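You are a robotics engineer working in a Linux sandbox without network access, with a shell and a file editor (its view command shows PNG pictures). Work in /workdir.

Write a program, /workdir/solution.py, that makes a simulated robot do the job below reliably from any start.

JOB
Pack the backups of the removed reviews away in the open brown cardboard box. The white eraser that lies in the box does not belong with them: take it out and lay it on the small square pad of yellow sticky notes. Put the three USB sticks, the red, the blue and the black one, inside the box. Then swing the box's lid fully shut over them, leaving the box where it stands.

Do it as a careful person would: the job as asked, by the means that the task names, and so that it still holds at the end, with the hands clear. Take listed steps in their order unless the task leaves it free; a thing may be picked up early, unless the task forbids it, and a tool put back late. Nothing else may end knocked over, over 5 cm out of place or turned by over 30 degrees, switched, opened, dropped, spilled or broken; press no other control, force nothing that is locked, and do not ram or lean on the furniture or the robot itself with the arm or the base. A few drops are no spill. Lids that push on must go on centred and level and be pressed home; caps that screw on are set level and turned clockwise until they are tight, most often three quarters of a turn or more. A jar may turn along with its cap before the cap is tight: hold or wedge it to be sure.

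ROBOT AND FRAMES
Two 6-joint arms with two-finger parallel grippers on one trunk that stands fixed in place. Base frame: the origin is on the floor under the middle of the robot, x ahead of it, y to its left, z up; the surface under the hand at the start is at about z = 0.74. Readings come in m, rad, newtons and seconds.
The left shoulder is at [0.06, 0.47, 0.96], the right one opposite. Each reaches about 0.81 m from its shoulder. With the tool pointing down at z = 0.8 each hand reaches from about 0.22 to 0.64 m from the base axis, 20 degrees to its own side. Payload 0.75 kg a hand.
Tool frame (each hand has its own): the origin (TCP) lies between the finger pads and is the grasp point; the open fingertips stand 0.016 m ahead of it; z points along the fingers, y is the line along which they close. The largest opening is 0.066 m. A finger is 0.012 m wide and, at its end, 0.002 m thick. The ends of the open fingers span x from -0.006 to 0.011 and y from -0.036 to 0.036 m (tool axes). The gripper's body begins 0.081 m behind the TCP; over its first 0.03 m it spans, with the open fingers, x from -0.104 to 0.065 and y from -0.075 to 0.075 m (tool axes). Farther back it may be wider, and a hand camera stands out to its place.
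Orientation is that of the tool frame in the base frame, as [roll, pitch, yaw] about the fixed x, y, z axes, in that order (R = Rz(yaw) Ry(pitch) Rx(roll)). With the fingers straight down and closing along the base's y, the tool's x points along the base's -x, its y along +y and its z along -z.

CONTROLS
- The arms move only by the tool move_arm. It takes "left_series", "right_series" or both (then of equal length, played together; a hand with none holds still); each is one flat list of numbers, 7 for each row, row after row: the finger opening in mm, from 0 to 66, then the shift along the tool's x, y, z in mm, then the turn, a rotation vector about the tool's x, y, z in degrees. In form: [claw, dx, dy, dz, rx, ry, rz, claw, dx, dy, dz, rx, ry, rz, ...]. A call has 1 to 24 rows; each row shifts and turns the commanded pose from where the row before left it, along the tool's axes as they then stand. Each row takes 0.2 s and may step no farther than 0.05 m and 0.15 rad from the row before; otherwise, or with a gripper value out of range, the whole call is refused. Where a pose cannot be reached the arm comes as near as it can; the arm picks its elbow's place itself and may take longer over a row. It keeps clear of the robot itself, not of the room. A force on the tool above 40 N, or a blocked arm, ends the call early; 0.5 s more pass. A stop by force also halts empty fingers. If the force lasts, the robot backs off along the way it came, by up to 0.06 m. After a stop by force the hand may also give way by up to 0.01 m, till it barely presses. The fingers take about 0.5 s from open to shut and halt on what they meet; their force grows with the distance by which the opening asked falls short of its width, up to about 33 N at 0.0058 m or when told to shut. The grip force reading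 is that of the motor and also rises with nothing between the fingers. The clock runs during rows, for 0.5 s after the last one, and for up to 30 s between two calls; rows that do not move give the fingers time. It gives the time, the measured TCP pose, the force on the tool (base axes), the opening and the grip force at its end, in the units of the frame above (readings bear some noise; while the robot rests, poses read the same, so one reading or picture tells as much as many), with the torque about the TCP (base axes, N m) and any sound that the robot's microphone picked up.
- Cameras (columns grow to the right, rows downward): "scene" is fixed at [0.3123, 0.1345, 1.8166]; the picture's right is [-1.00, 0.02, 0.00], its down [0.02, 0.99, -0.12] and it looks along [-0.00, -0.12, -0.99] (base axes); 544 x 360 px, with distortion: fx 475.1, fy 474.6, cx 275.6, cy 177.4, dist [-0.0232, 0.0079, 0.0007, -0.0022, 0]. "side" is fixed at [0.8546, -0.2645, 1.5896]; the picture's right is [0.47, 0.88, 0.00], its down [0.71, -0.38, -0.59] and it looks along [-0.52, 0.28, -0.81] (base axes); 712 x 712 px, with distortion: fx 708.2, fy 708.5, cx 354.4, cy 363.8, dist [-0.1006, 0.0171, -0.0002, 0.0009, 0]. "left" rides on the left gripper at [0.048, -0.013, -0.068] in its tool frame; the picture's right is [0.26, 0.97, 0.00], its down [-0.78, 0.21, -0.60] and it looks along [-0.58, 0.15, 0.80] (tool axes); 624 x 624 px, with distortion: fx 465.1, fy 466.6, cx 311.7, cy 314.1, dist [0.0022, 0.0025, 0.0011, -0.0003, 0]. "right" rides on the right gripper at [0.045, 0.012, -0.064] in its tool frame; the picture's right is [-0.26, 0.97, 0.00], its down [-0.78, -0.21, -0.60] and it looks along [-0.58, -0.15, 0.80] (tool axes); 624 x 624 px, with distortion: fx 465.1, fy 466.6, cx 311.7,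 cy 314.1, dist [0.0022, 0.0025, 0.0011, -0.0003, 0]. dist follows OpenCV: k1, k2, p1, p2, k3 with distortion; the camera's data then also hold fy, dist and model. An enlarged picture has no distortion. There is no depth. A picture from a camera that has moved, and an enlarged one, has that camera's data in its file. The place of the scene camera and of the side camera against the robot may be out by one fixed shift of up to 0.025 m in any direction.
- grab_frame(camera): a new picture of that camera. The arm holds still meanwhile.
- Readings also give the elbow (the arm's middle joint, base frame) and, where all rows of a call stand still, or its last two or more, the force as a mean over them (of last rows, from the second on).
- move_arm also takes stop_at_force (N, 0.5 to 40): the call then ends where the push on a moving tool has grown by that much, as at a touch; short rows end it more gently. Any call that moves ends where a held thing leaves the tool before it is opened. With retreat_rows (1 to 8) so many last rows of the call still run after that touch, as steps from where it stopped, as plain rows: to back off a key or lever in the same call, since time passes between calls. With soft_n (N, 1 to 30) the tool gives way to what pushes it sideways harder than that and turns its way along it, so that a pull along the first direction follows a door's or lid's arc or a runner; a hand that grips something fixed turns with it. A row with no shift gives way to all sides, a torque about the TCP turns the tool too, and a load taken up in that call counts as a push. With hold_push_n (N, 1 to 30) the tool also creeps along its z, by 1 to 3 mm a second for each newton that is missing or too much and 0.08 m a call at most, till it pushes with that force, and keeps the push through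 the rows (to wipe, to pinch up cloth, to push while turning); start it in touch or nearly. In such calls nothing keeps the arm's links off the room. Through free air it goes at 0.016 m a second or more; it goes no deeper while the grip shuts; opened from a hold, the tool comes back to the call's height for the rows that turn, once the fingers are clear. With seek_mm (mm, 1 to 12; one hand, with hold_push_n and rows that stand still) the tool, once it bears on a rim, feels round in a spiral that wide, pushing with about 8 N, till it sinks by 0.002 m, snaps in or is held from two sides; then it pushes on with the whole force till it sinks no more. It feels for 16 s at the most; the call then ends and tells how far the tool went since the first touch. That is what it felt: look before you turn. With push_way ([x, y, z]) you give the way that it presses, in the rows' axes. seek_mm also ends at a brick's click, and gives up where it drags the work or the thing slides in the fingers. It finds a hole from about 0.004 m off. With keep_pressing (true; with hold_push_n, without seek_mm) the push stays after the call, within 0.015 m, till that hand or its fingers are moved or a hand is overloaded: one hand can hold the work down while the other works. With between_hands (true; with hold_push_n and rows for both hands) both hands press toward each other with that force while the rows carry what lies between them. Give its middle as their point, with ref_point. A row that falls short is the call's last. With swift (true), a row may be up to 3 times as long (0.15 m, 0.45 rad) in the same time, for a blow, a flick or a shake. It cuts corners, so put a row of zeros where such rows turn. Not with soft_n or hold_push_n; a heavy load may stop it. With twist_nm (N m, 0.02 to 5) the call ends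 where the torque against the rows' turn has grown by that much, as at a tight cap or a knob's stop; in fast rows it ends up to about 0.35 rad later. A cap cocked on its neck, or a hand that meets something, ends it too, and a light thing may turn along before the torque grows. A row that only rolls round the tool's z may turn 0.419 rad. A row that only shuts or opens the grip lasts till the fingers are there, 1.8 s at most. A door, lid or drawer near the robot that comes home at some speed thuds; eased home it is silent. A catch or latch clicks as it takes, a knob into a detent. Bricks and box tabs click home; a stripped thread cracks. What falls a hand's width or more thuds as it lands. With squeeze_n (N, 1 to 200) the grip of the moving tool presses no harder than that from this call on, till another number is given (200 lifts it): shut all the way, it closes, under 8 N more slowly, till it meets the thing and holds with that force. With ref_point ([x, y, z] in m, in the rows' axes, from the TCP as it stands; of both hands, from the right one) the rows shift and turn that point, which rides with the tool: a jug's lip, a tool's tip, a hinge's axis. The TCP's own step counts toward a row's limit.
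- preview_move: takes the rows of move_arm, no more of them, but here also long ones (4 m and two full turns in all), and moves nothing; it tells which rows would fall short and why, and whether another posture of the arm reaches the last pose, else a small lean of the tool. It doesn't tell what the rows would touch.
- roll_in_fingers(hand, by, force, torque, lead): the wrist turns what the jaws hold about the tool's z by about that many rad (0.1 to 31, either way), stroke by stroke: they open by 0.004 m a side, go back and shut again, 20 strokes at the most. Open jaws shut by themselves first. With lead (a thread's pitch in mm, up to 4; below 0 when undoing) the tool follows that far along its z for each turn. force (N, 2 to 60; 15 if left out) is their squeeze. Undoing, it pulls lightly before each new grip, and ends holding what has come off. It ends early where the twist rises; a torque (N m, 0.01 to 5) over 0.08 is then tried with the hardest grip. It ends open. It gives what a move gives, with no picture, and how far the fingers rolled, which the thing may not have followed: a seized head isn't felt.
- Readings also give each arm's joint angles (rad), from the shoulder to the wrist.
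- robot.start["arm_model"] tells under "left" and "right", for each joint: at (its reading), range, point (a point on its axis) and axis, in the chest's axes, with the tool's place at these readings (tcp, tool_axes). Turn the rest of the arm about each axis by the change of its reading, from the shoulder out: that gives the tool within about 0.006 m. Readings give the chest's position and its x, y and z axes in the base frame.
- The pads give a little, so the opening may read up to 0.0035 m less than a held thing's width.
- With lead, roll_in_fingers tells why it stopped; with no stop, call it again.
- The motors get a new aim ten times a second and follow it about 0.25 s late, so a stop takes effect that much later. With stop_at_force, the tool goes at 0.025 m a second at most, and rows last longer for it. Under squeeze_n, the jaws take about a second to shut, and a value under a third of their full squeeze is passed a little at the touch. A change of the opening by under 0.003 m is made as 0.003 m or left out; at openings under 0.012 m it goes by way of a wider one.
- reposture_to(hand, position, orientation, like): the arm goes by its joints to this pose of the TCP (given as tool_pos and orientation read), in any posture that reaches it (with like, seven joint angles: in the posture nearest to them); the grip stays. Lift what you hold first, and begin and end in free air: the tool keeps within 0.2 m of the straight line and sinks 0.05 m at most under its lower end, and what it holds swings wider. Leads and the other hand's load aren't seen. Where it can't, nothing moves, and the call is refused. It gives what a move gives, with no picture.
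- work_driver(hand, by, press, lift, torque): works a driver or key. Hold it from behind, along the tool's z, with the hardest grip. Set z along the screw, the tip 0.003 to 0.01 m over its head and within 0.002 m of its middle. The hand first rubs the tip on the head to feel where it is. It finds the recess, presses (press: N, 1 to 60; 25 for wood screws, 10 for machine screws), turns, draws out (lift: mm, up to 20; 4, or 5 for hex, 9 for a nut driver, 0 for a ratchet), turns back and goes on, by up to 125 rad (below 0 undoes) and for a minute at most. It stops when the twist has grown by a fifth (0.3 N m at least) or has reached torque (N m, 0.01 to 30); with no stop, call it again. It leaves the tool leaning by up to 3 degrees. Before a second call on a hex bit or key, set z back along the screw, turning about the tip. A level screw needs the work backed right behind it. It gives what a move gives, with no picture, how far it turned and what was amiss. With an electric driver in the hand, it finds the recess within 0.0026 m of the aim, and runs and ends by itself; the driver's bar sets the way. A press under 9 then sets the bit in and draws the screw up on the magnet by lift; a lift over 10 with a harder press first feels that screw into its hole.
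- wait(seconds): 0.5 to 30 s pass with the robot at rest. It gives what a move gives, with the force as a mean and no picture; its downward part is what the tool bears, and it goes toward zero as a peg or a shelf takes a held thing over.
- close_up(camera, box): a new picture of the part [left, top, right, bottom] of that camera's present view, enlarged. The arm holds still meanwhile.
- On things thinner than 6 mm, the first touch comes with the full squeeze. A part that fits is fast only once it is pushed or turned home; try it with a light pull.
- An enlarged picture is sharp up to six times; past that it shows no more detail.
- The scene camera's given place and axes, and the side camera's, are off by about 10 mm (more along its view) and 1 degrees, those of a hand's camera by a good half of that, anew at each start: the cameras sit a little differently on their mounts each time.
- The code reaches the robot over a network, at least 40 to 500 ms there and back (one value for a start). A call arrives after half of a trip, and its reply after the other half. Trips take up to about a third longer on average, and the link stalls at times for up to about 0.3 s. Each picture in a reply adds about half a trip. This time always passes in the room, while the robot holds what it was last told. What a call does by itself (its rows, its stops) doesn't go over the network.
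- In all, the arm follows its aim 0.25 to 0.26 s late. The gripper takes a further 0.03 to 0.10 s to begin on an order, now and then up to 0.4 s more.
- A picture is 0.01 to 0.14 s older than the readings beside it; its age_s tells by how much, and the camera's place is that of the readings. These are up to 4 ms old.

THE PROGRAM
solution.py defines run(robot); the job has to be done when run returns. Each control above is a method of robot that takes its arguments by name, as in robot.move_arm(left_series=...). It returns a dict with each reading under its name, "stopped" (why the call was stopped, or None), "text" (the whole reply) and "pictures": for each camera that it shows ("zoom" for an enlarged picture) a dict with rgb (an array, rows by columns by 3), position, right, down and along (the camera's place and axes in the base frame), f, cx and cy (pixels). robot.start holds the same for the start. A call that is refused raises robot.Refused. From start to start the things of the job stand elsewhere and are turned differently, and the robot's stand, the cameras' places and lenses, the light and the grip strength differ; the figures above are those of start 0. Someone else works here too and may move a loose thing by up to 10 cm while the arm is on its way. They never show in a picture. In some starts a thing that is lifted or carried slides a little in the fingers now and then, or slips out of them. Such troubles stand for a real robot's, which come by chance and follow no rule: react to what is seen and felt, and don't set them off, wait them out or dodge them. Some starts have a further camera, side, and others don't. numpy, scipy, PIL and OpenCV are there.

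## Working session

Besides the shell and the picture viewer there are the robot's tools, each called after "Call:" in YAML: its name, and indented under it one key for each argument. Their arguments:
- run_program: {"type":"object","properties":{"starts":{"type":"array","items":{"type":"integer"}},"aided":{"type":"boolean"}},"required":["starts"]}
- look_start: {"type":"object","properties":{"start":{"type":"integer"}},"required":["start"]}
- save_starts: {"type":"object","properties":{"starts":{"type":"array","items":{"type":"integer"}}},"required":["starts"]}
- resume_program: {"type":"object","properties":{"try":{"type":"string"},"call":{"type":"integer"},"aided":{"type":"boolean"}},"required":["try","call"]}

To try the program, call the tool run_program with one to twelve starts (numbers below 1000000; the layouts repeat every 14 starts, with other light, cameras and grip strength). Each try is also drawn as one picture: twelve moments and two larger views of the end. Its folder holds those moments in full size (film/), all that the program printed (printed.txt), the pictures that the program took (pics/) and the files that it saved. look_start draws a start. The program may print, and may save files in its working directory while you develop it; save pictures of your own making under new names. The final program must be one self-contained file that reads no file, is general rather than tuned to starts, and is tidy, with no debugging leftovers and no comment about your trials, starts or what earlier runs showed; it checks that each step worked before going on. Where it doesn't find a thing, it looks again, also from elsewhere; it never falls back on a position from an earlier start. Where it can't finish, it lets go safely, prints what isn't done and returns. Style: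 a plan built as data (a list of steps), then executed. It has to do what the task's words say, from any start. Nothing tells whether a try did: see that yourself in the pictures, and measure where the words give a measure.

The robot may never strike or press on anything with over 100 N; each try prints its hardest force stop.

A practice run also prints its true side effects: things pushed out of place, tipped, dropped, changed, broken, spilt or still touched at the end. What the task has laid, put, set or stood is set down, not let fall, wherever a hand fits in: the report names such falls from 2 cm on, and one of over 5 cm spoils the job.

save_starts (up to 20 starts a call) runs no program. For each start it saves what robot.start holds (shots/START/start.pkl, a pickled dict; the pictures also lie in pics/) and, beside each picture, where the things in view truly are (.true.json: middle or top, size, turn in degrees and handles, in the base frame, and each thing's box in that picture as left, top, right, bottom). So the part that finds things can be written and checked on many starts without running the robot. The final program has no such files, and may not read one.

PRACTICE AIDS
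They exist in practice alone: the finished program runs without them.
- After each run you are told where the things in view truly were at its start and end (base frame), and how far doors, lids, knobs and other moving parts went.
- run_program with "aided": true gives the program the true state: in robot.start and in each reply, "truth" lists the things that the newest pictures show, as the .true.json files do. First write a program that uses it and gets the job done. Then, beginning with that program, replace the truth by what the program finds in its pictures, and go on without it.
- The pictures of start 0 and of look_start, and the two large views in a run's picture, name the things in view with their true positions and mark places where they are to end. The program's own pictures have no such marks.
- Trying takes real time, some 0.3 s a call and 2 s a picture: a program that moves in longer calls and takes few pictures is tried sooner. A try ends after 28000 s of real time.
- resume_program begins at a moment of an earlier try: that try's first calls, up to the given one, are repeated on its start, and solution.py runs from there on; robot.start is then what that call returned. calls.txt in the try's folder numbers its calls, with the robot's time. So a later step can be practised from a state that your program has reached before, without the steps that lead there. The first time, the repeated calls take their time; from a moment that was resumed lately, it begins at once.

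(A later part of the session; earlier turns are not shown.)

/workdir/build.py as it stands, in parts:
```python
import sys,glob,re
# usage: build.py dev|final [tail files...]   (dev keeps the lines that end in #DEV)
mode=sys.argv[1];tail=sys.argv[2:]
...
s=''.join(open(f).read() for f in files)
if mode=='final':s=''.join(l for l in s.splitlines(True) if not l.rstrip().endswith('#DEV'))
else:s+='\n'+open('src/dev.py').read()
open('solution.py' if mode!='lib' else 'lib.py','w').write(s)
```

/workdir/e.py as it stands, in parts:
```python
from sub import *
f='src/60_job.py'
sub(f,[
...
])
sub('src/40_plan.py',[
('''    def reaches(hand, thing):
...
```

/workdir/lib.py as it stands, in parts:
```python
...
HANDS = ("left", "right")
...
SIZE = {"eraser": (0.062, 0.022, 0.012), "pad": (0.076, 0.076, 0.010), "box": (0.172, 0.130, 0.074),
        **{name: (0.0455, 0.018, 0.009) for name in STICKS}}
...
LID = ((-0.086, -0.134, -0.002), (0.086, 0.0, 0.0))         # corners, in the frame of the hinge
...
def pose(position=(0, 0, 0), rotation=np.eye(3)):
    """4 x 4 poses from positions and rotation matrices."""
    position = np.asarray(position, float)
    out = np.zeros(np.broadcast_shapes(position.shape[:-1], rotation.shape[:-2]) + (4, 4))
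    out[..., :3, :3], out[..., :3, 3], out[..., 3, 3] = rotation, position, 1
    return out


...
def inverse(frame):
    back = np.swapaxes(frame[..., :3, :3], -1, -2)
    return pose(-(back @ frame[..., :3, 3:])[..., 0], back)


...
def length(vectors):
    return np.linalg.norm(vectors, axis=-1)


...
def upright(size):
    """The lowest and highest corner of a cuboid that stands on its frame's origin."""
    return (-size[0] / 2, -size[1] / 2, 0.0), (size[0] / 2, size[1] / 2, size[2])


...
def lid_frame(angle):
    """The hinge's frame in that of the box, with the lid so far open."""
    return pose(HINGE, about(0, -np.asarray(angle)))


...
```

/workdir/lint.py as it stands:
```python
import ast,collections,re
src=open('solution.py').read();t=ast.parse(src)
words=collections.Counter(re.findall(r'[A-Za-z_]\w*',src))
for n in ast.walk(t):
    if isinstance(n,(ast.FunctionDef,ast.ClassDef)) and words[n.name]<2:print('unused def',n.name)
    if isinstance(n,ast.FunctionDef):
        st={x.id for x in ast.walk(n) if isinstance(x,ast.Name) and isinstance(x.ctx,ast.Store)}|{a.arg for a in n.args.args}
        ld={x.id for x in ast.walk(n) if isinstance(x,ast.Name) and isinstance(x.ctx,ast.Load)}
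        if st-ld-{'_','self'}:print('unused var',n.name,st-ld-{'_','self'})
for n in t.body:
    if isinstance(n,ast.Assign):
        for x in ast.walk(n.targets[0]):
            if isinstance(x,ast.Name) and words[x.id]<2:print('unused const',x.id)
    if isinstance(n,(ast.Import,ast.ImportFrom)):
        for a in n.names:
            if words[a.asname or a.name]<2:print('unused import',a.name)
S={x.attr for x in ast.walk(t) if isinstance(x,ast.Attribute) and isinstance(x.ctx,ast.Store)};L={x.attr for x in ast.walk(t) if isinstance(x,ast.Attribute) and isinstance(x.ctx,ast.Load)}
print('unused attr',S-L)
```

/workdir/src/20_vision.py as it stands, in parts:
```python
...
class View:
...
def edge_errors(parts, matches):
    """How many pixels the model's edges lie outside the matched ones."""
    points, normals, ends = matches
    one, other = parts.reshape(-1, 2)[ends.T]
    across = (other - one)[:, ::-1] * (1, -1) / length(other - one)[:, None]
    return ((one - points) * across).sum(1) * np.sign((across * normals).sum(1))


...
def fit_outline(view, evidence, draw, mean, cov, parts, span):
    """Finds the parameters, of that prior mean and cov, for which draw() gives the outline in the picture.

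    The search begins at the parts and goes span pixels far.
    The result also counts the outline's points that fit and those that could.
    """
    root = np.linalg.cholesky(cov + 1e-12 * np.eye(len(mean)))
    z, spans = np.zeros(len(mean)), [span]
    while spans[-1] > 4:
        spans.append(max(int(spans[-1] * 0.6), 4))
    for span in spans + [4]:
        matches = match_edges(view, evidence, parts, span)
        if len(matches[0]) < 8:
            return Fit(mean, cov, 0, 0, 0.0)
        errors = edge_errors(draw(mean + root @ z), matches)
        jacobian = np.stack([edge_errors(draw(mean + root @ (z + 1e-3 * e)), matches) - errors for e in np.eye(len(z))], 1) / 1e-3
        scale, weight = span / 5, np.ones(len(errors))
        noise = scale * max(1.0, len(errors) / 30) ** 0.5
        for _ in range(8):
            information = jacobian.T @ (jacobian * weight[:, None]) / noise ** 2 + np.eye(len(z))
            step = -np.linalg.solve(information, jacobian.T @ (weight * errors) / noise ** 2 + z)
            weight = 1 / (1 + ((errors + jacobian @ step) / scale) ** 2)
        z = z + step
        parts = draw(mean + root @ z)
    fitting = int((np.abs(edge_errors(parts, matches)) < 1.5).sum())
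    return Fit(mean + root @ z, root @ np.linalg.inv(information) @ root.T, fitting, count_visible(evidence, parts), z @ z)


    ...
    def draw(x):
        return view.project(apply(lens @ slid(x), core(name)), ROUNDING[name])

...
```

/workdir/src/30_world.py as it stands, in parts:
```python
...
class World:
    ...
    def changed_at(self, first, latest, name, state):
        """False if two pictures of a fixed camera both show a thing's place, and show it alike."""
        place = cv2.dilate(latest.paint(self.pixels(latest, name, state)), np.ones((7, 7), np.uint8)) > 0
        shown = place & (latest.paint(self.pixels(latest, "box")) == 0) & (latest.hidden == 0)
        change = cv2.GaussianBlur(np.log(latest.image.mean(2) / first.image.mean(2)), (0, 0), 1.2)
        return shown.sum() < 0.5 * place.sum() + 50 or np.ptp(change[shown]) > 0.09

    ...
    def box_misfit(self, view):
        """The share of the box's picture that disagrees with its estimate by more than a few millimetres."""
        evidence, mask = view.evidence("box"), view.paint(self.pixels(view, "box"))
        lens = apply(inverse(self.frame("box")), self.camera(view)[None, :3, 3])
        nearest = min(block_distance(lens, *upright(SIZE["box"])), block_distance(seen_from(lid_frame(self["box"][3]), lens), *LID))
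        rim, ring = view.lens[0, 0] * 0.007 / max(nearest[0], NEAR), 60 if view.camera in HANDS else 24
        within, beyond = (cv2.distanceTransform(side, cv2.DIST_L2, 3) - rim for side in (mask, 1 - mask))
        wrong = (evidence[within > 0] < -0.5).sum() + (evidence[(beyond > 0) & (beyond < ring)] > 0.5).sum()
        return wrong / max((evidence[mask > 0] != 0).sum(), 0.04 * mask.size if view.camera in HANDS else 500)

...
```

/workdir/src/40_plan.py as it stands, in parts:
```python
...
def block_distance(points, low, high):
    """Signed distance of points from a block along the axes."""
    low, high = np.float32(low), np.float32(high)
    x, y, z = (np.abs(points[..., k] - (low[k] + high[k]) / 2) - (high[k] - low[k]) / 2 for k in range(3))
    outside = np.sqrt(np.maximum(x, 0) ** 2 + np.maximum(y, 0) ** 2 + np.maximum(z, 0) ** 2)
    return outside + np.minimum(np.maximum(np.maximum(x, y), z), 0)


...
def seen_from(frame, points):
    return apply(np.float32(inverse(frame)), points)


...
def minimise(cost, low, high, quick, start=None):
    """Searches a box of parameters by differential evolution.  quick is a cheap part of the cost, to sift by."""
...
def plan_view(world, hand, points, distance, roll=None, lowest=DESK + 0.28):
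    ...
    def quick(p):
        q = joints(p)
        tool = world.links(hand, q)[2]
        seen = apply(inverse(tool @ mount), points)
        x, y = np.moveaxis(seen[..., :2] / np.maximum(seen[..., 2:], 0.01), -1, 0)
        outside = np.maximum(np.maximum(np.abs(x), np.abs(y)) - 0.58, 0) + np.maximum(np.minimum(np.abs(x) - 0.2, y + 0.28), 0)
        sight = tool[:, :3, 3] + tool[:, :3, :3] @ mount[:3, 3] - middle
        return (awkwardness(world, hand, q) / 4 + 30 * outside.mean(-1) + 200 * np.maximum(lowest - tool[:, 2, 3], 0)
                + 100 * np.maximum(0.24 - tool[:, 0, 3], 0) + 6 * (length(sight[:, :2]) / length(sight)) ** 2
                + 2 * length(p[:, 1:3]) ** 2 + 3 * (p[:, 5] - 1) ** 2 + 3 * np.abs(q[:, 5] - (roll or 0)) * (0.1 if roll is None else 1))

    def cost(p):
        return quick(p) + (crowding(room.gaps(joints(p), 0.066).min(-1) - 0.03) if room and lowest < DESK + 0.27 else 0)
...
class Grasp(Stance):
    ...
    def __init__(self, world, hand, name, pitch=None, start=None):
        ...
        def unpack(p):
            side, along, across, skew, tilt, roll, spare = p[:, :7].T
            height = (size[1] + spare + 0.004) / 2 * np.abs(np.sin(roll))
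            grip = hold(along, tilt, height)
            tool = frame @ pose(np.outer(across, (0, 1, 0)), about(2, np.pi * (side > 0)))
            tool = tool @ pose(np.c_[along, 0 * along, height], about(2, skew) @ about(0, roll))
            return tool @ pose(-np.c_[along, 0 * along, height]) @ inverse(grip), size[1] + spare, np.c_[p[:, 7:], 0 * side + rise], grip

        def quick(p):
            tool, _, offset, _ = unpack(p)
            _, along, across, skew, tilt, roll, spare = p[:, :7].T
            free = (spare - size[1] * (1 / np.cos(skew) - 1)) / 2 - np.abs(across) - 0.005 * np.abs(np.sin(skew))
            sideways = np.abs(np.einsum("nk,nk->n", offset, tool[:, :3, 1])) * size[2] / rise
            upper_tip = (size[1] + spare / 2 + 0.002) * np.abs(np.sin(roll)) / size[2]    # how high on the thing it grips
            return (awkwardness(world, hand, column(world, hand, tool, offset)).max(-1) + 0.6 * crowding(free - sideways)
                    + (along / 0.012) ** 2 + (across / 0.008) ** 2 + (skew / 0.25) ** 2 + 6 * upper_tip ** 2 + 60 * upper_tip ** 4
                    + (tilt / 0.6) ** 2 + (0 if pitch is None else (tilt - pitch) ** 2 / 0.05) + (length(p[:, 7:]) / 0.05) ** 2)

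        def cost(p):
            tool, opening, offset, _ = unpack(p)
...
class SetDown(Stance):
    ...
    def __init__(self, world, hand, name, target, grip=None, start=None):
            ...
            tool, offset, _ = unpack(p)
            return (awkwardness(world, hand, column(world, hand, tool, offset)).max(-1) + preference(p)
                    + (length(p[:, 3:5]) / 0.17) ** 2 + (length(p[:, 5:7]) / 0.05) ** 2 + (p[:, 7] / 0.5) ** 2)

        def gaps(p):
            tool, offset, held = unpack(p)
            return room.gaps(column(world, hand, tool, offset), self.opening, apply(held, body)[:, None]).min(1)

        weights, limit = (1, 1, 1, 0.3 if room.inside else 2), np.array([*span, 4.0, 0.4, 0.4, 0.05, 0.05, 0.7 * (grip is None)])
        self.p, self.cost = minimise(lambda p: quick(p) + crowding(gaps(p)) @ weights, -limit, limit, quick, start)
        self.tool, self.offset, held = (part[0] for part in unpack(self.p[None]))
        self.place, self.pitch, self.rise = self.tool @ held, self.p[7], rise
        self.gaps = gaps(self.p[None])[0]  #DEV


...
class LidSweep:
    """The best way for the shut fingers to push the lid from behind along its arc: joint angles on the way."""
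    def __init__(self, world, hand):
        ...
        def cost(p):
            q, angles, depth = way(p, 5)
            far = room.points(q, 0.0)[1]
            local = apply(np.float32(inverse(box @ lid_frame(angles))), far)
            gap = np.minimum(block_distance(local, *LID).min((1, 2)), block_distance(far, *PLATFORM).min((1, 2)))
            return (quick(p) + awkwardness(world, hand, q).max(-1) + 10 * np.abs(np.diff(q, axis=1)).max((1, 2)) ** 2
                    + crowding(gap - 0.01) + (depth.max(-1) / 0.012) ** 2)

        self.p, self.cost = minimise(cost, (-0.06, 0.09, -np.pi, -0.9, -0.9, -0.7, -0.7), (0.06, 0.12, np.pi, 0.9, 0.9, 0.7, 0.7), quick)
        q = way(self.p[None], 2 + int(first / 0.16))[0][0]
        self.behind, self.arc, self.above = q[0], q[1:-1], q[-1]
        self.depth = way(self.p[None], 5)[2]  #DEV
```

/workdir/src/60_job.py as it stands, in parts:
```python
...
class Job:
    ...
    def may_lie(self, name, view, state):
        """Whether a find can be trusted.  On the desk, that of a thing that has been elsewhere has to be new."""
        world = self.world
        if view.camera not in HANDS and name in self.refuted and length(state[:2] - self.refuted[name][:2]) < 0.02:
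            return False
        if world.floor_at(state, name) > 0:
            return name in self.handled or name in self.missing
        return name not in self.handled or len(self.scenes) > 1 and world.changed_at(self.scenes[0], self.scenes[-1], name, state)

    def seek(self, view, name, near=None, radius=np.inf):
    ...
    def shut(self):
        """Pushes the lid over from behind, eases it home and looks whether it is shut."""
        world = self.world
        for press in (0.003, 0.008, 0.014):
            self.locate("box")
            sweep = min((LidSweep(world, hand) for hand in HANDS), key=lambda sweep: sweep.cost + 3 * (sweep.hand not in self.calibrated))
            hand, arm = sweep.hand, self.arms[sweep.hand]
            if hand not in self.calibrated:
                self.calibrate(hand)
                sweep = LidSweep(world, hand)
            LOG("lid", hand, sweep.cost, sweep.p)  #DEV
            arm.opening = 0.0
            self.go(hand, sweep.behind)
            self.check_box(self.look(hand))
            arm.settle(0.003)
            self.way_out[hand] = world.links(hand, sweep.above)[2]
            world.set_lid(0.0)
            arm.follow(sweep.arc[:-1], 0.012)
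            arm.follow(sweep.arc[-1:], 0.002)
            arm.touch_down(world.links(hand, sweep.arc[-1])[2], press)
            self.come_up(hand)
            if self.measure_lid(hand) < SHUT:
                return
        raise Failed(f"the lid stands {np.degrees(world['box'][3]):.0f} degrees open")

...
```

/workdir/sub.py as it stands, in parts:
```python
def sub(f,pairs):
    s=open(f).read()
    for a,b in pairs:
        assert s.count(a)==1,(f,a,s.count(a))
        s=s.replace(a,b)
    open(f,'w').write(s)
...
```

```bash
cd /workdir && cp -r src src_021 && python3 - <<'E'
from sub import sub
sub('src/20_vision.py',[(
"""        jacobian = np.stack([edge_errors(draw(mean + root @ (z + 1e-3 * e)), matches) - errors for e in np.eye(len(z))], 1) / 1e-3
""",
"""        nudged = [edge_errors(draw(mean + root @ (z + 1e-3 * e)), matches) for e in np.eye(len(z))]
        jacobian = (nudged - errors).T / 1e-3
""")])
sub('src/30_world.py',[(
"""        nearest = min(block_distance(lens, *upright(SIZE["box"])), block_distance(seen_from(lid_frame(self["box"][3]), lens), *LID))
""",
"""        nearest = min(block_distance(lens, *upright(SIZE["box"])),
                      block_distance(seen_from(lid_frame(self["box"][3]), lens), *LID))
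""")])
sub('src/40_plan.py',[(
"""                + 2 * length(p[:, 1:3]) ** 2 + 3 * (p[:, 5] - 1) ** 2 + 3 * np.abs(q[:, 5] - (roll or 0)) * (0.1 if roll is None else 1))
""",
"""                + 2 * length(p[:, 1:3]) ** 2 + 3 * (p[:, 5] - 1) ** 2
                + 3 * np.abs(q[:, 5] - (roll or 0)) * (0.1 if roll is None else 1))
"""),(
"""            return tool @ pose(-np.c_[along, 0 * along, height]) @ inverse(grip), size[1] + spare, np.c_[p[:, 7:], 0 * side + rise], grip
""",
"""            tool = tool @ pose(-np.c_[along, 0 * along, height]) @ inverse(grip)
            return tool, size[1] + spare, np.c_[p[:, 7:], 0 * side + rise], grip
"""),(
"""                    + (along / 0.012) ** 2 + (across / 0.008) ** 2 + (skew / 0.25) ** 2 + 6 * upper_tip ** 2 + 60 * upper_tip ** 4
                    + (tilt / 0.6) ** 2 + (0 if pitch is None else (tilt - pitch) ** 2 / 0.05) + (length(p[:, 7:]) / 0.05) ** 2)
""",
"""                    + (along / 0.012) ** 2 + (across / 0.008) ** 2 + (skew / 0.25) ** 2
                    + 6 * upper_tip ** 2 + 60 * upper_tip ** 4 + (tilt / 0.6) ** 2
                    + (0 if pitch is None else (tilt - pitch) ** 2 / 0.05) + (length(p[:, 7:]) / 0.05) ** 2)
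"""),(
"""        weights, limit = (1, 1, 1, 0.3 if room.inside else 2), np.array([*span, 4.0, 0.4, 0.4, 0.05, 0.05, 0.7 * (grip is None)])
""",
"""        weights = (1, 1, 1, 0.3 if room.inside else 2)
        limit = np.array([*span, 4.0, 0.4, 0.4, 0.05, 0.05, 0.7 * (grip is None)])
"""),(
"""        self.p, self.cost = minimise(cost, (-0.06, 0.09, -np.pi, -0.9, -0.9, -0.7, -0.7), (0.06, 0.12, np.pi, 0.9, 0.9, 0.7, 0.7), quick)
""",
"""        low, high = (-0.06, 0.09, -np.pi, -0.9, -0.9, -0.7, -0.7), (0.06, 0.12, np.pi, 0.9, 0.9, 0.7, 0.7)
        self.p, self.cost = minimise(cost, low, high, quick)
""")])
sub('src/60_job.py',[(
"""        return name not in self.handled or len(self.scenes) > 1 and world.changed_at(self.scenes[0], self.scenes[-1], name, state)
""",
"""        if name not in self.handled:
            return True
        return len(self.scenes) > 1 and world.changed_at(self.scenes[0], self.scenes[-1], name, state)
"""),(
"""            sweep = min((LidSweep(world, hand) for hand in HANDS), key=lambda sweep: sweep.cost + 3 * (sweep.hand not in self.calibrated))
""",
"""            sweeps = [LidSweep(world, hand) for hand in HANDS]
            sweep = min(sweeps, key=lambda sweep: sweep.cost + 3 * (sweep.hand not in self.calibrated))
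""")])
sub('build.py',[("""l.rstrip().endswith('#DEV'))
""","""l.rstrip().endswith('#DEV'));s=re.sub(r'\\n+(# -{20,} (?!sizes))',r'\\n\\n\\n\\1',s)
""")])
E
python3 build.py final && python3 lint.py; awk 'length>128' solution.py | wc -l; grep -n -B3 -A2 '^# -----' solution.py | head -70; python3 -c "import solution"; cp solution.py final_022.py
```

```text
unused def run
unused def __contains__
unused def __getitem__
unused attr set()
0
16-from scipy.sparse.csgraph import dijkstra
17-from scipy.spatial.transform import Rotation
18-
19:# ---------------------------------------------------------------- sizes (m, rad)
20-
21-DESK = 0.74
--
39-    """A step did not work; the text says what was seen or felt."""
40-
41-
42:# ---------------------------------------------------------------- geometry
43-
44-def turn(vector):
--
179-        return (np.maximum(low - q, 0) + np.maximum(q - high, 0)).sum(-1)
180-
181-
182:# ---------------------------------------------------------------- pictures
183-
184-NEAR = 0.02
--
468-    return slid(fit.mean) if fit.fitting > max(20, 0.6 * fit.visible) and fit.chi_square < 30 else grip
469-
470-
471:# ---------------------------------------------------------------- what is known
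472-
473-# Standard deviations of: joint offsets, the shift and turn of the arm's foot, those of the hand.
--
796-    return HANDS[1 - HANDS.index(hand)]
797-
798-
799:# ---------------------------------------------------------------- clearance
800-
801-def skin(corners, spacing):
--
1292-        self.behind, self.arc, self.above = q[0], q[1:-1], q[-1]
1293-
1294-
1295:# ---------------------------------------------------------------- moving
1296-
1297-class Stopped(Failed):
--
1430-                return self.play([self.command(self.q)], rows - 1)
1431-
1432-
1433:# ---------------------------------------------------------------- the job
1434-
1435-SURVEY_ROLLS = np.radians([40, 110, -40, -110])
```

Call:
run_program:
  starts: [140,141,142,143,144,145,146,147,148,149,150,151]

```text
start 140: the program ran to its end; ended at 391 s after 186 calls; force stops 0; side effects: none; picture: runs/024_start140/film.png
truly, at the start (base frame, m): eraser middle [0.399, 0.014, 0.75], turned -74.0 degrees; sticky notes middle [0.505, 0.243, 0.745], turned 152.0 degrees; usb stick middle [0.397, 0.24, 0.744], turned 37.0 degrees; cardboard box middle [0.399, 0.054, 0.777], turned -90.0 degrees; usb stick middle [0.321, -0.138, 0.744], turned -122.0 degrees; usb stick middle [0.544, -0.28, 0.744], turned -14.0 degrees; box lid middle [0.482, 0.054, 0.888], turned to 105.0 degrees (shut 0.0, open 110.0)
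truly, at the end (base frame, m): eraser middle [0.506, 0.241, 0.756], turned 102.0 degrees; sticky notes middle [0.505, 0.243, 0.745], turned 152.0 degrees; usb stick middle [0.392, 0.052, 0.748], turned 180.0 degrees; cardboard box middle [0.4, 0.054, 0.777], turned -90.0 degrees; usb stick middle [0.382, 0.092, 0.748], turned -179.0 degrees; usb stick middle [0.384, 0.024, 0.748], turned 179.0 degrees; box lid middle [0.391, 0.054, 0.815], turned to -0.0 degrees (shut 0.0, open 110.0)
truly, parts that move: box lid turns from 0 (shut) to 110 (open) degrees: 105 at the start, -0 to 105.2 on the way, -0 at the end; down arrow key slides from 0 (shut) to 1 (open) mm: -0 at the start, -0 to -0 on the way, -0 at the end; right arrow key slides from 0 (shut) to 1 (open) mm: -0 at the start, -0 to -0 on the way, -0 at the end; up arrow key slides from 0 (shut) to 1 (open) mm: -0 at the start, -0 to -0 on the way, -0 at the end; right shift key slides from 0 (shut) to 1 (open) mm: -0 at the start, -0 to -0 on the way, -0 at the end; mouse back button slides from 0 (shut) to 1 (open) mm: -0 at the start, -0 to -0 on the way, -0 at the end; enter key slides from 0 (shut) to 1 (open) mm: -0 at the start, -0 to -0 on the way, -0 at the end; quote key slides from 0 (shut) to 1 (open) mm: -0 at the start, -0 to -0 on the way, -0 at the end
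put the black stick in the box: the black stick lies 0.02 m from where it was
Done: the eraser is on the pad, the sticks are in the box and the lid is shut.

start 141: the program ran to its end; ended at 390 s after 208 calls; force stops 0; side effects: none; picture: runs/024_start141/film.png
truly, at the start (base frame, m): eraser middle [0.421, 0.014, 0.75], turned -175.0 degrees; sticky notes middle [0.401, 0.319, 0.745], turned 17.0 degrees; usb stick middle [0.41, 0.182, 0.744], turned -173.0 degrees; cardboard box middle [0.46, 0.007, 0.777], turned 169.0 degrees; usb stick middle [0.318, -0.097, 0.744], turned 2.0 degrees; usb stick middle [0.47, -0.145, 0.744], turned 21.0 degrees; box lid middle [0.444, -0.075, 0.888], turned to 105.0 degrees (shut 0.0, open 110.0)
truly, at the end (base frame, m): eraser middle [0.405, 0.319, 0.756], turned 33.0 degrees; sticky notes middle [0.401, 0.319, 0.745], turned 18.0 degrees; usb stick middle [0.424, 0.021, 0.748], turned -102.0 degrees; cardboard box middle [0.461, 0.003, 0.777], turned 169.0 degrees; usb stick middle [0.506, -0.02, 0.748], turned -54.0 degrees; usb stick middle [0.47, 0.022, 0.748], turned 44.0 degrees; box lid middle [0.462, 0.012, 0.815], turned to -0.0 degrees (shut 0.0, open 110.0)
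truly, parts that move: box lid turns from 0 (shut) to 110 (open) degrees: 105 at the start, -0 to 106.7 on the way, -0 at the end; down arrow key slides from 0 (shut) to 1 (open) mm: -0 at the start, -0 to -0 on the way, -0 at the end; right arrow key slides from 0 (shut) to 1 (open) mm: -0 at the start, -0 to -0 on the way, -0 at the end; up arrow key slides from 0 (shut) to 1 (open) mm: -0 at the start, -0 to -0 on the way, -0 at the end; right shift key slides from 0 (shut) to 1 (open) mm: -0 at the start, -0 to -0 on the way, -0 at the end; quote key slides from 0 (shut) to 1 (open) mm: -0 at the start, -0 to -0 on the way, -0 at the end; enter key slides from 0 (shut) to 1 (open) mm: -0 at the start, -0 to -0 on the way, -0 at the end; mouse back button slides from 0 (shut) to 1 (open) mm: -0 at the start, -0 to -0 on the way, -0 at the end
lay the eraser on the pad: the eraser is not under the hand
Done: the eraser is on the pad, the sticks are in the box and the lid is shut.

start 142: the program ran to its end; ended at 369 s after 179 calls; force stops 0; side effects: none; picture: runs/024_start142/film.png
truly, at the start (base frame, m): eraser middle [0.431, 0.079, 0.75], turned 100.0 degrees; sticky notes middle [0.456, 0.205, 0.745], turned -156.0 degrees; usb stick middle [0.379, 0.294, 0.744], turned 82.0 degrees; cardboard box middle [0.427, 0.039, 0.777], turned 84.0 degrees; usb stick middle [0.344, -0.215, 0.744], turned 90.0 degrees; usb stick middle [0.44, -0.167, 0.744], turned -164.0 degrees; box lid middle [0.344, 0.048, 0.888], turned to 105.0 degrees (shut 0.0, open 110.0)
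truly, at the end (base frame, m): eraser middle [0.458, 0.204, 0.756], turned 84.0 degrees; sticky notes middle [0.455, 0.205, 0.745], turned -155.0 degrees; usb stick middle [0.461, 0.046, 0.748], turned -15.0 degrees; cardboard box middle [0.428, 0.038, 0.777], turned 84.0 degrees; usb stick middle [0.443, 0.028, 0.748], turned 153.0 degrees; usb stick middle [0.446, 0.025, 0.757], turned -30.0 degrees; box lid middle [0.437, 0.037, 0.815], turned to -0.0 degrees (shut 0.0, open 110.0)
truly, parts that move: box lid turns from 0 (shut) to 110 (open) degrees: 105 at the start, -0 to 105.8 on the way, -0 at the end; right arrow key slides from 0 (shut) to 1 (open) mm: -0 at the start, -0 to -0 on the way, -0 at the end; mouse back button slides from 0 (shut) to 1 (open) mm: -0 at the start, -0 to -0 on the way, -0 at the end; down arrow key slides from 0 (shut) to 1 (open) mm: -0 at the start, -0 to -0 on the way, -0 at the end; right shift key slides from 0 (shut) to 1 (open) mm: -0 at the start, -0 to -0 on the way, -0 at the end; mouse forward button slides from 0 (shut) to 1 (open) mm: -0 at the start, -0 to -0 on the way, -0 at the end; up arrow key slides from 0 (shut) to 1 (open) mm: -0 at the start, -0 to -0 on the way, -0 at the end; enter key slides from 0 (shut) to 1 (open) mm: -0 at the start, -0 to -0 on the way, -0 at the end
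Done: the eraser is on the pad, the sticks are in the box and the lid is shut.

start 143: the program ran to its end; ended at 360 s after 176 calls; force stops 0; side effects: none; picture: runs/024_start143/film.png
truly, at the start (base frame, m): eraser middle [0.41, 0.091, 0.75], turned 110.0 degrees; sticky notes middle [0.48, 0.316, 0.745], turned -149.0 degrees; usb stick middle [0.337, 0.268, 0.744], turned -52.0 degrees; cardboard box middle [0.413, 0.051, 0.777], turned 94.0 degrees; usb stick middle [0.343, -0.141, 0.744], turned 132.0 degrees; usb stick middle [0.518, -0.199, 0.744], turned -140.0 degrees; box lid middle [0.33, 0.045, 0.888], turned to 105.0 degrees (shut 0.0, open 110.0)
truly, at the end (base frame, m): eraser middle [0.481, 0.317, 0.756], turned -66.0 degrees; sticky notes middle [0.48, 0.316, 0.745], turned -149.0 degrees; usb stick middle [0.399, 0.078, 0.748], turned -176.0 degrees; cardboard box middle [0.413, 0.044, 0.777], turned 94.0 degrees; usb stick middle [0.415, 0.045, 0.748], turned -154.0 degrees; usb stick middle [0.433, 0.018, 0.748], turned -175.0 degrees; box lid middle [0.422, 0.044, 0.815], turned to -0.0 degrees (shut 0.0, open 110.0)
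truly, parts that move: box lid turns from 0 (shut) to 110 (open) degrees: 105 at the start, -0 to 105.5 on the way, -0 at the end; down arrow key slides from 0 (shut) to 1 (open) mm: -0 at the start, -0 to -0 on the way, -0 at the end; right arrow key slides from 0 (shut) to 1 (open) mm: -0 at the start, -0 to -0 on the way, -0 at the end; up arrow key slides from 0 (shut) to 1 (open) mm: -0 at the start, -0 to -0 on the way, -0 at the end; right shift key slides from 0 (shut) to 1 (open) mm: -0 at the start, -0 to -0 on the way, -0 at the end; quote key slides from 0 (shut) to 1 (open) mm: -0 at the start, -0 to -0 on the way, -0 at the end; enter key slides from 0 (shut) to 1 (open) mm: -0 at the start, -0 to -0 on the way, -0 at the end; letter d key slides from 0 (shut) to 1 (open) mm: -0 at the start, -0 to -0 on the way, -0 at the end
Done: the eraser is on the pad, the sticks are in the box and the lid is shut.

start 144: the program ran to its end; ended at 399 s after 226 calls; force stops 0; side effects: none; picture: runs/024_start144/film.png
truly, at the start (base frame, m): eraser middle [0.454, 0.045, 0.75], turned 130.0 degrees; sticky notes middle [0.454, 0.236, 0.745], turned -88.0 degrees; usb stick middle [0.283, 0.201, 0.744], turned 49.0 degrees; cardboard box middle [0.47, 0.008, 0.777], turned 114.0 degrees; usb stick middle [0.284, -0.125, 0.744], turned 151.0 degrees; usb stick middle [0.436, -0.167, 0.744], turned -141.0 degrees; box lid middle [0.394, -0.025, 0.888], turned to 105.0 degrees (shut 0.0, open 110.0)
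truly, at the end (base frame, m): eraser middle [0.455, 0.235, 0.756], turned 136.0 degrees; sticky notes middle [0.455, 0.236, 0.745], turned -87.0 degrees; usb stick middle [0.495, -0.017, 0.748], turned 167.0 degrees; cardboard box middle [0.471, 0.006, 0.777], turned 114.0 degrees; usb stick middle [0.477, 0.01, 0.748], turned 177.0 degrees; usb stick middle [0.479, 0.041, 0.748], turned 23.0 degrees; box lid middle [0.479, 0.01, 0.815], turned to -0.0 degrees (shut 0.0, open 110.0)
truly, parts that move: box lid turns from 0 (shut) to 110 (open) degrees: 105 at the start, -0 to 105 on the way, -0 at the end; right arrow key slides from 0 (shut) to 1 (open) mm: -0 at the start, -0 to -0 on the way, -0 at the end; down arrow key slides from 0 (shut) to 1 (open) mm: -0 at the start, -0 to -0 on the way, -0 at the end; right shift key slides from 0 (shut) to 1 (open) mm: -0 at the start, -0 to -0 on the way, -0 at the end; up arrow key slides from 0 (shut) to 1 (open) mm: -0 at the start, -0 to -0 on the way, -0 at the end; mouse back button slides from 0 (shut) to 1 (open) mm: -0 at the start, -0 to -0 on the way, -0 at the end; enter key slides from 0 (shut) to 1 (open) mm: -0 at the start, -0 to -0 on the way, -0 at the end; quote key slides from 0 (shut) to 1 (open) mm: -0 at the start, -0 to -0 on the way, -0 at the end
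Done: the eraser is on the pad, the sticks are in the box and the lid is shut.

start 145: the program ran to its end; ended at 382 s after 179 calls; force stops 0; side effects: none; picture: runs/024_start145/film.png
truly, at the start (base frame, m): eraser middle [0.478, 0.051, 0.75], turned 36.0 degrees; sticky notes middle [0.46, 0.35, 0.745], turned -43.0 degrees; usb stick middle [0.257, 0.258, 0.744], turned -107.0 degrees; cardboard box middle [0.44, 0.038, 0.777], turned 20.0 degrees; usb stick middle [0.432, -0.098, 0.744], turned -160.0 degrees; usb stick middle [0.406, -0.238, 0.744], turned -138.0 degrees; box lid middle [0.412, 0.116, 0.888], turned to 105.0 degrees (shut 0.0, open 110.0)
truly, at the end (base frame, m): eraser middle [0.464, 0.352, 0.756], turned -73.0 degrees; sticky notes middle [0.46, 0.35, 0.745], turned -43.0 degrees; usb stick middle [0.458, 0.034, 0.748], turned -52.0 degrees; cardboard box middle [0.442, 0.041, 0.777], turned 19.0 degrees; usb stick middle [0.439, 0.027, 0.754], turned -78.0 degrees; usb stick middle [0.409, 0.027, 0.748], turned 110.0 degrees; box lid middle [0.445, 0.032, 0.815], turned to -0.0 degrees (shut 0.0, open 110.0)
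truly, parts that move: box lid turns from 0 (shut) to 110 (open) degrees: 105 at the start, -0 to 105.6 on the way, -0 at the end; down arrow key slides from 0 (shut) to 1 (open) mm: -0 at the start, -0 to -0 on the way, -0 at the end; right arrow key slides from 0 (shut) to 1 (open) mm: -0 at the start, -0 to -0 on the way, -0 at the end; up arrow key slides from 0 (shut) to 1 (open) mm: -0 at the start, -0 to -0 on the way, -0 at the end; right shift key slides from 0 (shut) to 1 (open) mm: -0 at the start, -0 to -0 on the way, -0 at the end; quote key slides from 0 (shut) to 1 (open) mm: -0 at the start, -0 to -0 on the way, -0 at the end; enter key slides from 0 (shut) to 1 (open) mm: -0 at the start, -0 to -0 on the way, -0 at the end; mouse back button slides from 0 (shut) to 1 (open) mm: -0 at the start, -0 to -0 on the way, -0 at the end
Done: the eraser is on the pad, the sticks are in the box and the lid is shut.

start 146: the program ran to its end; ended at 480 s after 219 calls; force stops 0; side effects: none; picture: runs/024_start146/film.png
truly, at the start (base frame, m): eraser middle [0.427, 0.044, 0.75], turned 131.0 degrees; sticky notes middle [0.466, 0.209, 0.745], turned 173.0 degrees; usb stick middle [0.331, 0.23, 0.744], turned -25.0 degrees; cardboard box middle [0.444, 0.008, 0.777], turned 115.0 degrees; usb stick middle [0.502, -0.256, 0.744], turned -1.0 degrees; usb stick middle [0.524, -0.204, 0.744], turned 44.0 degrees; box lid middle [0.368, -0.027, 0.888], turned to 105.0 degrees (shut 0.0, open 110.0)
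truly, at the end (base frame, m): eraser middle [0.467, 0.208, 0.756], turned 87.0 degrees; sticky notes middle [0.466, 0.209, 0.745], turned 173.0 degrees; usb stick middle [0.457, 0.013, 0.748], turned 42.0 degrees; cardboard box middle [0.448, 0.004, 0.777], turned 114.0 degrees; usb stick middle [0.429, 0.017, 0.754], turned 174.0 degrees; usb stick middle [0.485, -0.016, 0.748], turned 23.0 degrees; box lid middle [0.456, 0.008, 0.815], turned to -0.0 degrees (shut 0.0, open 110.0)
truly, parts that move: box lid turns from 0 (shut) to 110 (open) degrees: 105 at the start, -0 to 105.9 on the way, -0 at the end; right arrow key slides from 0 (shut) to 1 (open) mm: -0 at the start, -0 to -0 on the way, -0 at the end; down arrow key slides from 0 (shut) to 1 (open) mm: -0 at the start, -0 to -0 on the way, -0 at the end; mouse back button slides from 0 (shut) to 1 (open) mm: -0 at the start, -0 to -0 on the way, -0 at the end; right shift key slides from 0 (shut) to 1 (open) mm: -0 at the start, -0 to -0 on the way, -0 at the end; up arrow key slides from 0 (shut) to 1 (open) mm: -0 at the start, -0 to -0 on the way, -0 at the end; mouse forward button slides from 0 (shut) to 1 (open) mm: -0 at the start, -0 to -0 on the way, -0 at the end; enter key slides from 0 (shut) to 1 (open) mm: -0 at the start, -0 to -0 on the way, -0 at the end
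lay the eraser on the pad: the eraser lies 0.06 m from where it was
Done: the eraser is on the pad, the sticks are in the box and the lid is shut.

start 147: the program ran to its end; ended at 360 s after 202 calls; force stops 0; side effects: none; picture: runs/024_start147/film.png
truly, at the start (base frame, m): eraser middle [0.299, 0.009, 0.75], turned 157.0 degrees; sticky notes middle [0.437, 0.151, 0.745], turned -88.0 degrees; usb stick middle [0.339, 0.231, 0.744], turned -119.0 degrees; cardboard box middle [0.33, -0.016, 0.777], turned 141.0 degrees; usb stick middle [0.324, -0.255, 0.744], turned -56.0 degrees; usb stick middle [0.407, -0.182, 0.744], turned -82.0 degrees; box lid middle [0.278, -0.081, 0.888], turned to 105.0 degrees (shut 0.0, open 110.0)
truly, at the end (base frame, m): eraser middle [0.438, 0.152, 0.756], turned -99.0 degrees; sticky notes middle [0.437, 0.151, 0.745], turned -88.0 degrees; usb stick middle [0.361, -0.038, 0.748], turned -128.0 degrees; cardboard box middle [0.33, -0.016, 0.777], turned 141.0 degrees; usb stick middle [0.314, 0.012, 0.748], turned 50.0 degrees; usb stick middle [0.337, -0.014, 0.748], turned 47.0 degrees; box lid middle [0.336, -0.009, 0.815], turned to -0.0 degrees (shut 0.0, open 110.0)
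truly, parts that move: box lid turns from 0 (shut) to 110 (open) degrees: 105 at the start, -0 to 105.5 on the way, -0 at the end; right arrow key slides from 0 (shut) to 1 (open) mm: -0 at the start, -0 to -0 on the way, -0 at the end; down arrow key slides from 0 (shut) to 1 (open) mm: -0 at the start, -0 to -0 on the way, -0 at the end; mouse back button slides from 0 (shut) to 1 (open) mm: -0 at the start, -0 to -0 on the way, -0 at the end; right shift key slides from 0 (shut) to 1 (open) mm: -0 at the start, -0 to -0 on the way, -0 at the end; up arrow key slides from 0 (shut) to 1 (open) mm: -0 at the start, -0 to -0 on the way, -0 at the end; mouse forward button slides from 0 (shut) to 1 (open) mm: -0 at the start, -0 to -0 on the way, -0 at the end; enter key slides from 0 (shut) to 1 (open) mm: -0 at the start, -0 to -0 on the way, -0 at the end
lay the eraser on the pad: the eraser lies 0.05 m from where it was
put the blue stick in the box: the blue stick lies 0.02 m from where it was
Done: the eraser is on the pad, the sticks are in the box and the lid is shut.

start 148: the program ran to its end; ended at 605 s after 302 calls; force stops 0; side effects: none; picture: runs/024_start148/film.png
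truly, at the start (base frame, m): eraser middle [0.447, 0.052, 0.75], turned -73.0 degrees; sticky notes middle [0.547, 0.26, 0.745], turned -64.0 degrees; usb stick middle [0.478, 0.363, 0.744], turned 165.0 degrees; cardboard box middle [0.446, 0.092, 0.777], turned -89.0 degrees; usb stick middle [0.39, -0.166, 0.744], turned -3.0 degrees; usb stick middle [0.471, -0.053, 0.744], turned -58.0 degrees; box lid middle [0.529, 0.093, 0.888], turned to 105.0 degrees (shut 0.0, open 110.0)
truly, at the end (base frame, m): eraser middle [0.547, 0.26, 0.756], turned -77.0 degrees; sticky notes middle [0.547, 0.26, 0.745], turned -64.0 degrees; usb stick middle [0.453, 0.092, 0.748], turned 1.0 degrees; cardboard box middle [0.449, 0.089, 0.777], turned -89.0 degrees; usb stick middle [0.448, 0.127, 0.748], turned 2.0 degrees; usb stick middle [0.457, 0.057, 0.748], turned -1.0 degrees; box lid middle [0.44, 0.089, 0.815], turned to -0.0 degrees (shut 0.0, open 110.0)
truly, parts that move: box lid turns from 0 (shut) to 110 (open) degrees: 105 at the start, -0 to 105.2 on the way, -0 at the end; right arrow key slides from 0 (shut) to 1 (open) mm: -0 at the start, -0 to -0 on the way, -0 at the end; mouse back button slides from 0 (shut) to 1 (open) mm: -0 at the start, -0 to -0 on the way, -0 at the end; down arrow key slides from 0 (shut) to 1 (open) mm: -0 at the start, -0 to -0 on the way, -0 at the end; right shift key slides from 0 (shut) to 1 (open) mm: -0 at the start, -0 to -0 on the way, -0 at the end; mouse forward button slides from 0 (shut) to 1 (open) mm: -0 at the start, -0 to -0 on the way, -0 at the end; up arrow key slides from 0 (shut) to 1 (open) mm: -0 at the start, -0 to -0 on the way, -0 at the end; enter key slides from 0 (shut) to 1 (open) mm: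 -0 at the start, -0 to -0 on the way, -0 at the end
lay the eraser on the pad: the eraser lies 0.04 m from where it was
lay the eraser on the pad: the eraser lies 0.05 m from where it was
Done: the eraser is on the pad, the sticks are in the box and the lid is shut.

start 149: the program ran to its end; ended at 307 s after 178 calls; force stops 0; side effects: none; picture: runs/024_start149/film.png
truly, at the start (base frame, m): eraser middle [0.432, 0.033, 0.75], turned 12.0 degrees; sticky notes middle [0.428, 0.43, 0.745], turned -146.0 degrees; usb stick middle [0.436, 0.225, 0.744], turned 38.0 degrees; cardboard box middle [0.392, 0.036, 0.777], turned -4.0 degrees; usb stick middle [0.396, -0.101, 0.744], turned -139.0 degrees; usb stick middle [0.472, -0.18, 0.744], turned 103.0 degrees; box lid middle [0.398, 0.119, 0.888], turned to 105.0 degrees (shut 0.0, open 110.0); rubber stamp middle [0.62, -0.28, 0.779], turned -85.0 degrees; mouse back button middle [0.716, 0.279, 0.767], slid to -0.0 (shut 0.0, open 0.001); right arrow key middle [0.674, 0.36, 0.746], slid to -0.0 (shut 0.0, open 0.001)
truly, at the end (base frame, m): eraser middle [0.431, 0.428, 0.756], turned -35.0 degrees; sticky notes middle [0.428, 0.43, 0.745], turned -146.0 degrees; usb stick middle [0.392, 0.02, 0.748], turned -95.0 degrees; cardboard box middle [0.39, 0.035, 0.777], turned -4.0 degrees; usb stick middle [0.432, 0.023, 0.748], turned -95.0 degrees; usb stick middle [0.36, 0.043, 0.748], turned 85.0 degrees; box lid middle [0.389, 0.026, 0.815], turned to -0.0 degrees (shut 0.0, open 110.0)
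truly, parts that move: box lid turns from 0 (shut) to 110 (open) degrees: 105 at the start, -0 to 105.5 on the way, -0 at the end; mouse back button slides from 0 (shut) to 1 (open) mm: -0 at the start, -0 to -0 on the way, -0 at the end; right arrow key slides from 0 (shut) to 1 (open) mm: -0 at the start, -0 to -0 on the way, -0 at the end; down arrow key slides from 0 (shut) to 1 (open) mm: -0 at the start, -0 to -0 on the way, -0 at the end; up arrow key slides from 0 (shut) to 1 (open) mm: -0 at the start, -0 to -0 on the way, -0 at the end; right shift key slides from 0 (shut) to 1 (open) mm: -0 at the start, -0 to -0 on the way, -0 at the end; quote key slides from 0 (shut) to 1 (open) mm: -0 at the start, -0 to -0 on the way, -0 at the end; enter key slides from 0 (shut) to 1 (open) mm: -0 at the start, -0 to -0 on the way, -0 at the end
Done: the eraser is on the pad, the sticks are in the box and the lid is shut.

start 150: the program ran to its end; ended at 510 s after 239 calls; force stops 0; side effects: none; picture: runs/024_start150/film.png
truly, at the start (base frame, m): eraser middle [0.474, 0.077, 0.75], turned -5.0 degrees; sticky notes middle [0.498, 0.294, 0.745], turned 162.0 degrees; usb stick middle [0.31, 0.263, 0.744], turned -86.0 degrees; cardboard box middle [0.437, 0.091, 0.777], turned -21.0 degrees; usb stick middle [0.311, -0.246, 0.744], turned -45.0 degrees; usb stick middle [0.463, -0.261, 0.744], turned 68.0 degrees; box lid middle [0.467, 0.168, 0.888], turned to 105.0 degrees (shut 0.0, open 110.0)
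truly, at the end (base frame, m): eraser middle [0.501, 0.294, 0.756], turned -90.0 degrees; sticky notes middle [0.498, 0.294, 0.745], turned 162.0 degrees; usb stick middle [0.399, 0.096, 0.748], turned 71.0 degrees; cardboard box middle [0.441, 0.088, 0.777], turned -21.0 degrees; usb stick middle [0.469, 0.073, 0.748], turned 70.0 degrees; usb stick middle [0.431, 0.076, 0.748], turned -110.0 degrees; box lid middle [0.438, 0.079, 0.815], turned to -0.0 degrees (shut 0.0, open 110.0)
truly, parts that move: box lid turns from 0 (shut) to 110 (open) degrees: 105 at the start, -0 to 106 on the way, -0 at the end; right arrow key slides from 0 (shut) to 1 (open) mm: -0 at the start, -0 to -0 on the way, -0 at the end; up arrow key slides from 0 (shut) to 1 (open) mm: -0 at the start, -0 to -0 on the way, -0 at the end; right shift key slides from 0 (shut) to 1 (open) mm: -0 at the start, -0 to -0 on the way, -0 at the end; quote key slides from 0 (shut) to 1 (open) mm: -0 at the start, -0 to -0 on the way, -0 at the end; enter key slides from 0 (shut) to 1 (open) mm: -0 at the start, -0 to -0 on the way, -0 at the end; left bracket key slides from 0 (shut) to 1 (open) mm: -0 at the start, -0 to -0 on the way, -0 at the end; letter f key slides from 0 (shut) to 1 (open) mm: -0 at the start, -0 to -0 on the way, -0 at the end
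Done: the eraser is on the pad, the sticks are in the box and the lid is shut.

start 151: the program ran to its end; ended at 338 s after 194 calls; force stops 0; side effects: none; picture: runs/024_start151/film.png
truly, at the start (base frame, m): eraser middle [0.422, -0.023, 0.75], turned -84.0 degrees; sticky notes middle [0.545, 0.169, 0.745], turned -179.0 degrees; usb stick middle [0.309, 0.286, 0.744], turned 135.0 degrees; cardboard box middle [0.429, 0.016, 0.777], turned -100.0 degrees; usb stick middle [0.496, -0.286, 0.744], turned -41.0 degrees; usb stick middle [0.473, -0.134, 0.744], turned -44.0 degrees; box lid middle [0.511, 0.002, 0.888], turned to 105.0 degrees (shut 0.0, open 110.0)
truly, at the end (base frame, m): eraser middle [0.547, 0.167, 0.756], turned -71.0 degrees; sticky notes middle [0.545, 0.169, 0.745], turned -179.0 degrees; usb stick middle [0.445, 0.014, 0.748], turned -10.0 degrees; cardboard box middle [0.433, 0.019, 0.777], turned -100.0 degrees; usb stick middle [0.426, 0.057, 0.748], turned 170.0 degrees; usb stick middle [0.421, -0.014, 0.748], turned 168.0 degrees; box lid middle [0.424, 0.021, 0.815], turned to -0.0 degrees (shut 0.0, open 110.0)
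truly, parts that move: box lid turns from 0 (shut) to 110 (open) degrees: 105 at the start, -0 to 105.4 on the way, -0 at the end; right arrow key slides from 0 (shut) to 1 (open) mm: -0 at the start, -0 to -0 on the way, -0 at the end; down arrow key slides from 0 (shut) to 1 (open) mm: -0 at the start, -0 to -0 on the way, -0 at the end; mouse back button slides from 0 (shut) to 1 (open) mm: -0 at the start, -0 to -0 on the way, -0 at the end; right shift key slides from 0 (shut) to 1 (open) mm: -0 at the start, -0 to -0 on the way, -0 at the end; up arrow key slides from 0 (shut) to 1 (open) mm: -0 at the start, -0 to -0 on the way, -0 at the end; mouse forward button slides from 0 (shut) to 1 (open) mm: -0 at the start, -0 to -0 on the way, -0 at the end; enter key slides from 0 (shut) to 1 (open) mm: -0 at the start, -0 to -0 on the way, -0 at the end
Done: the eraser is on the pad, the sticks are in the box and the lid is shut.
```

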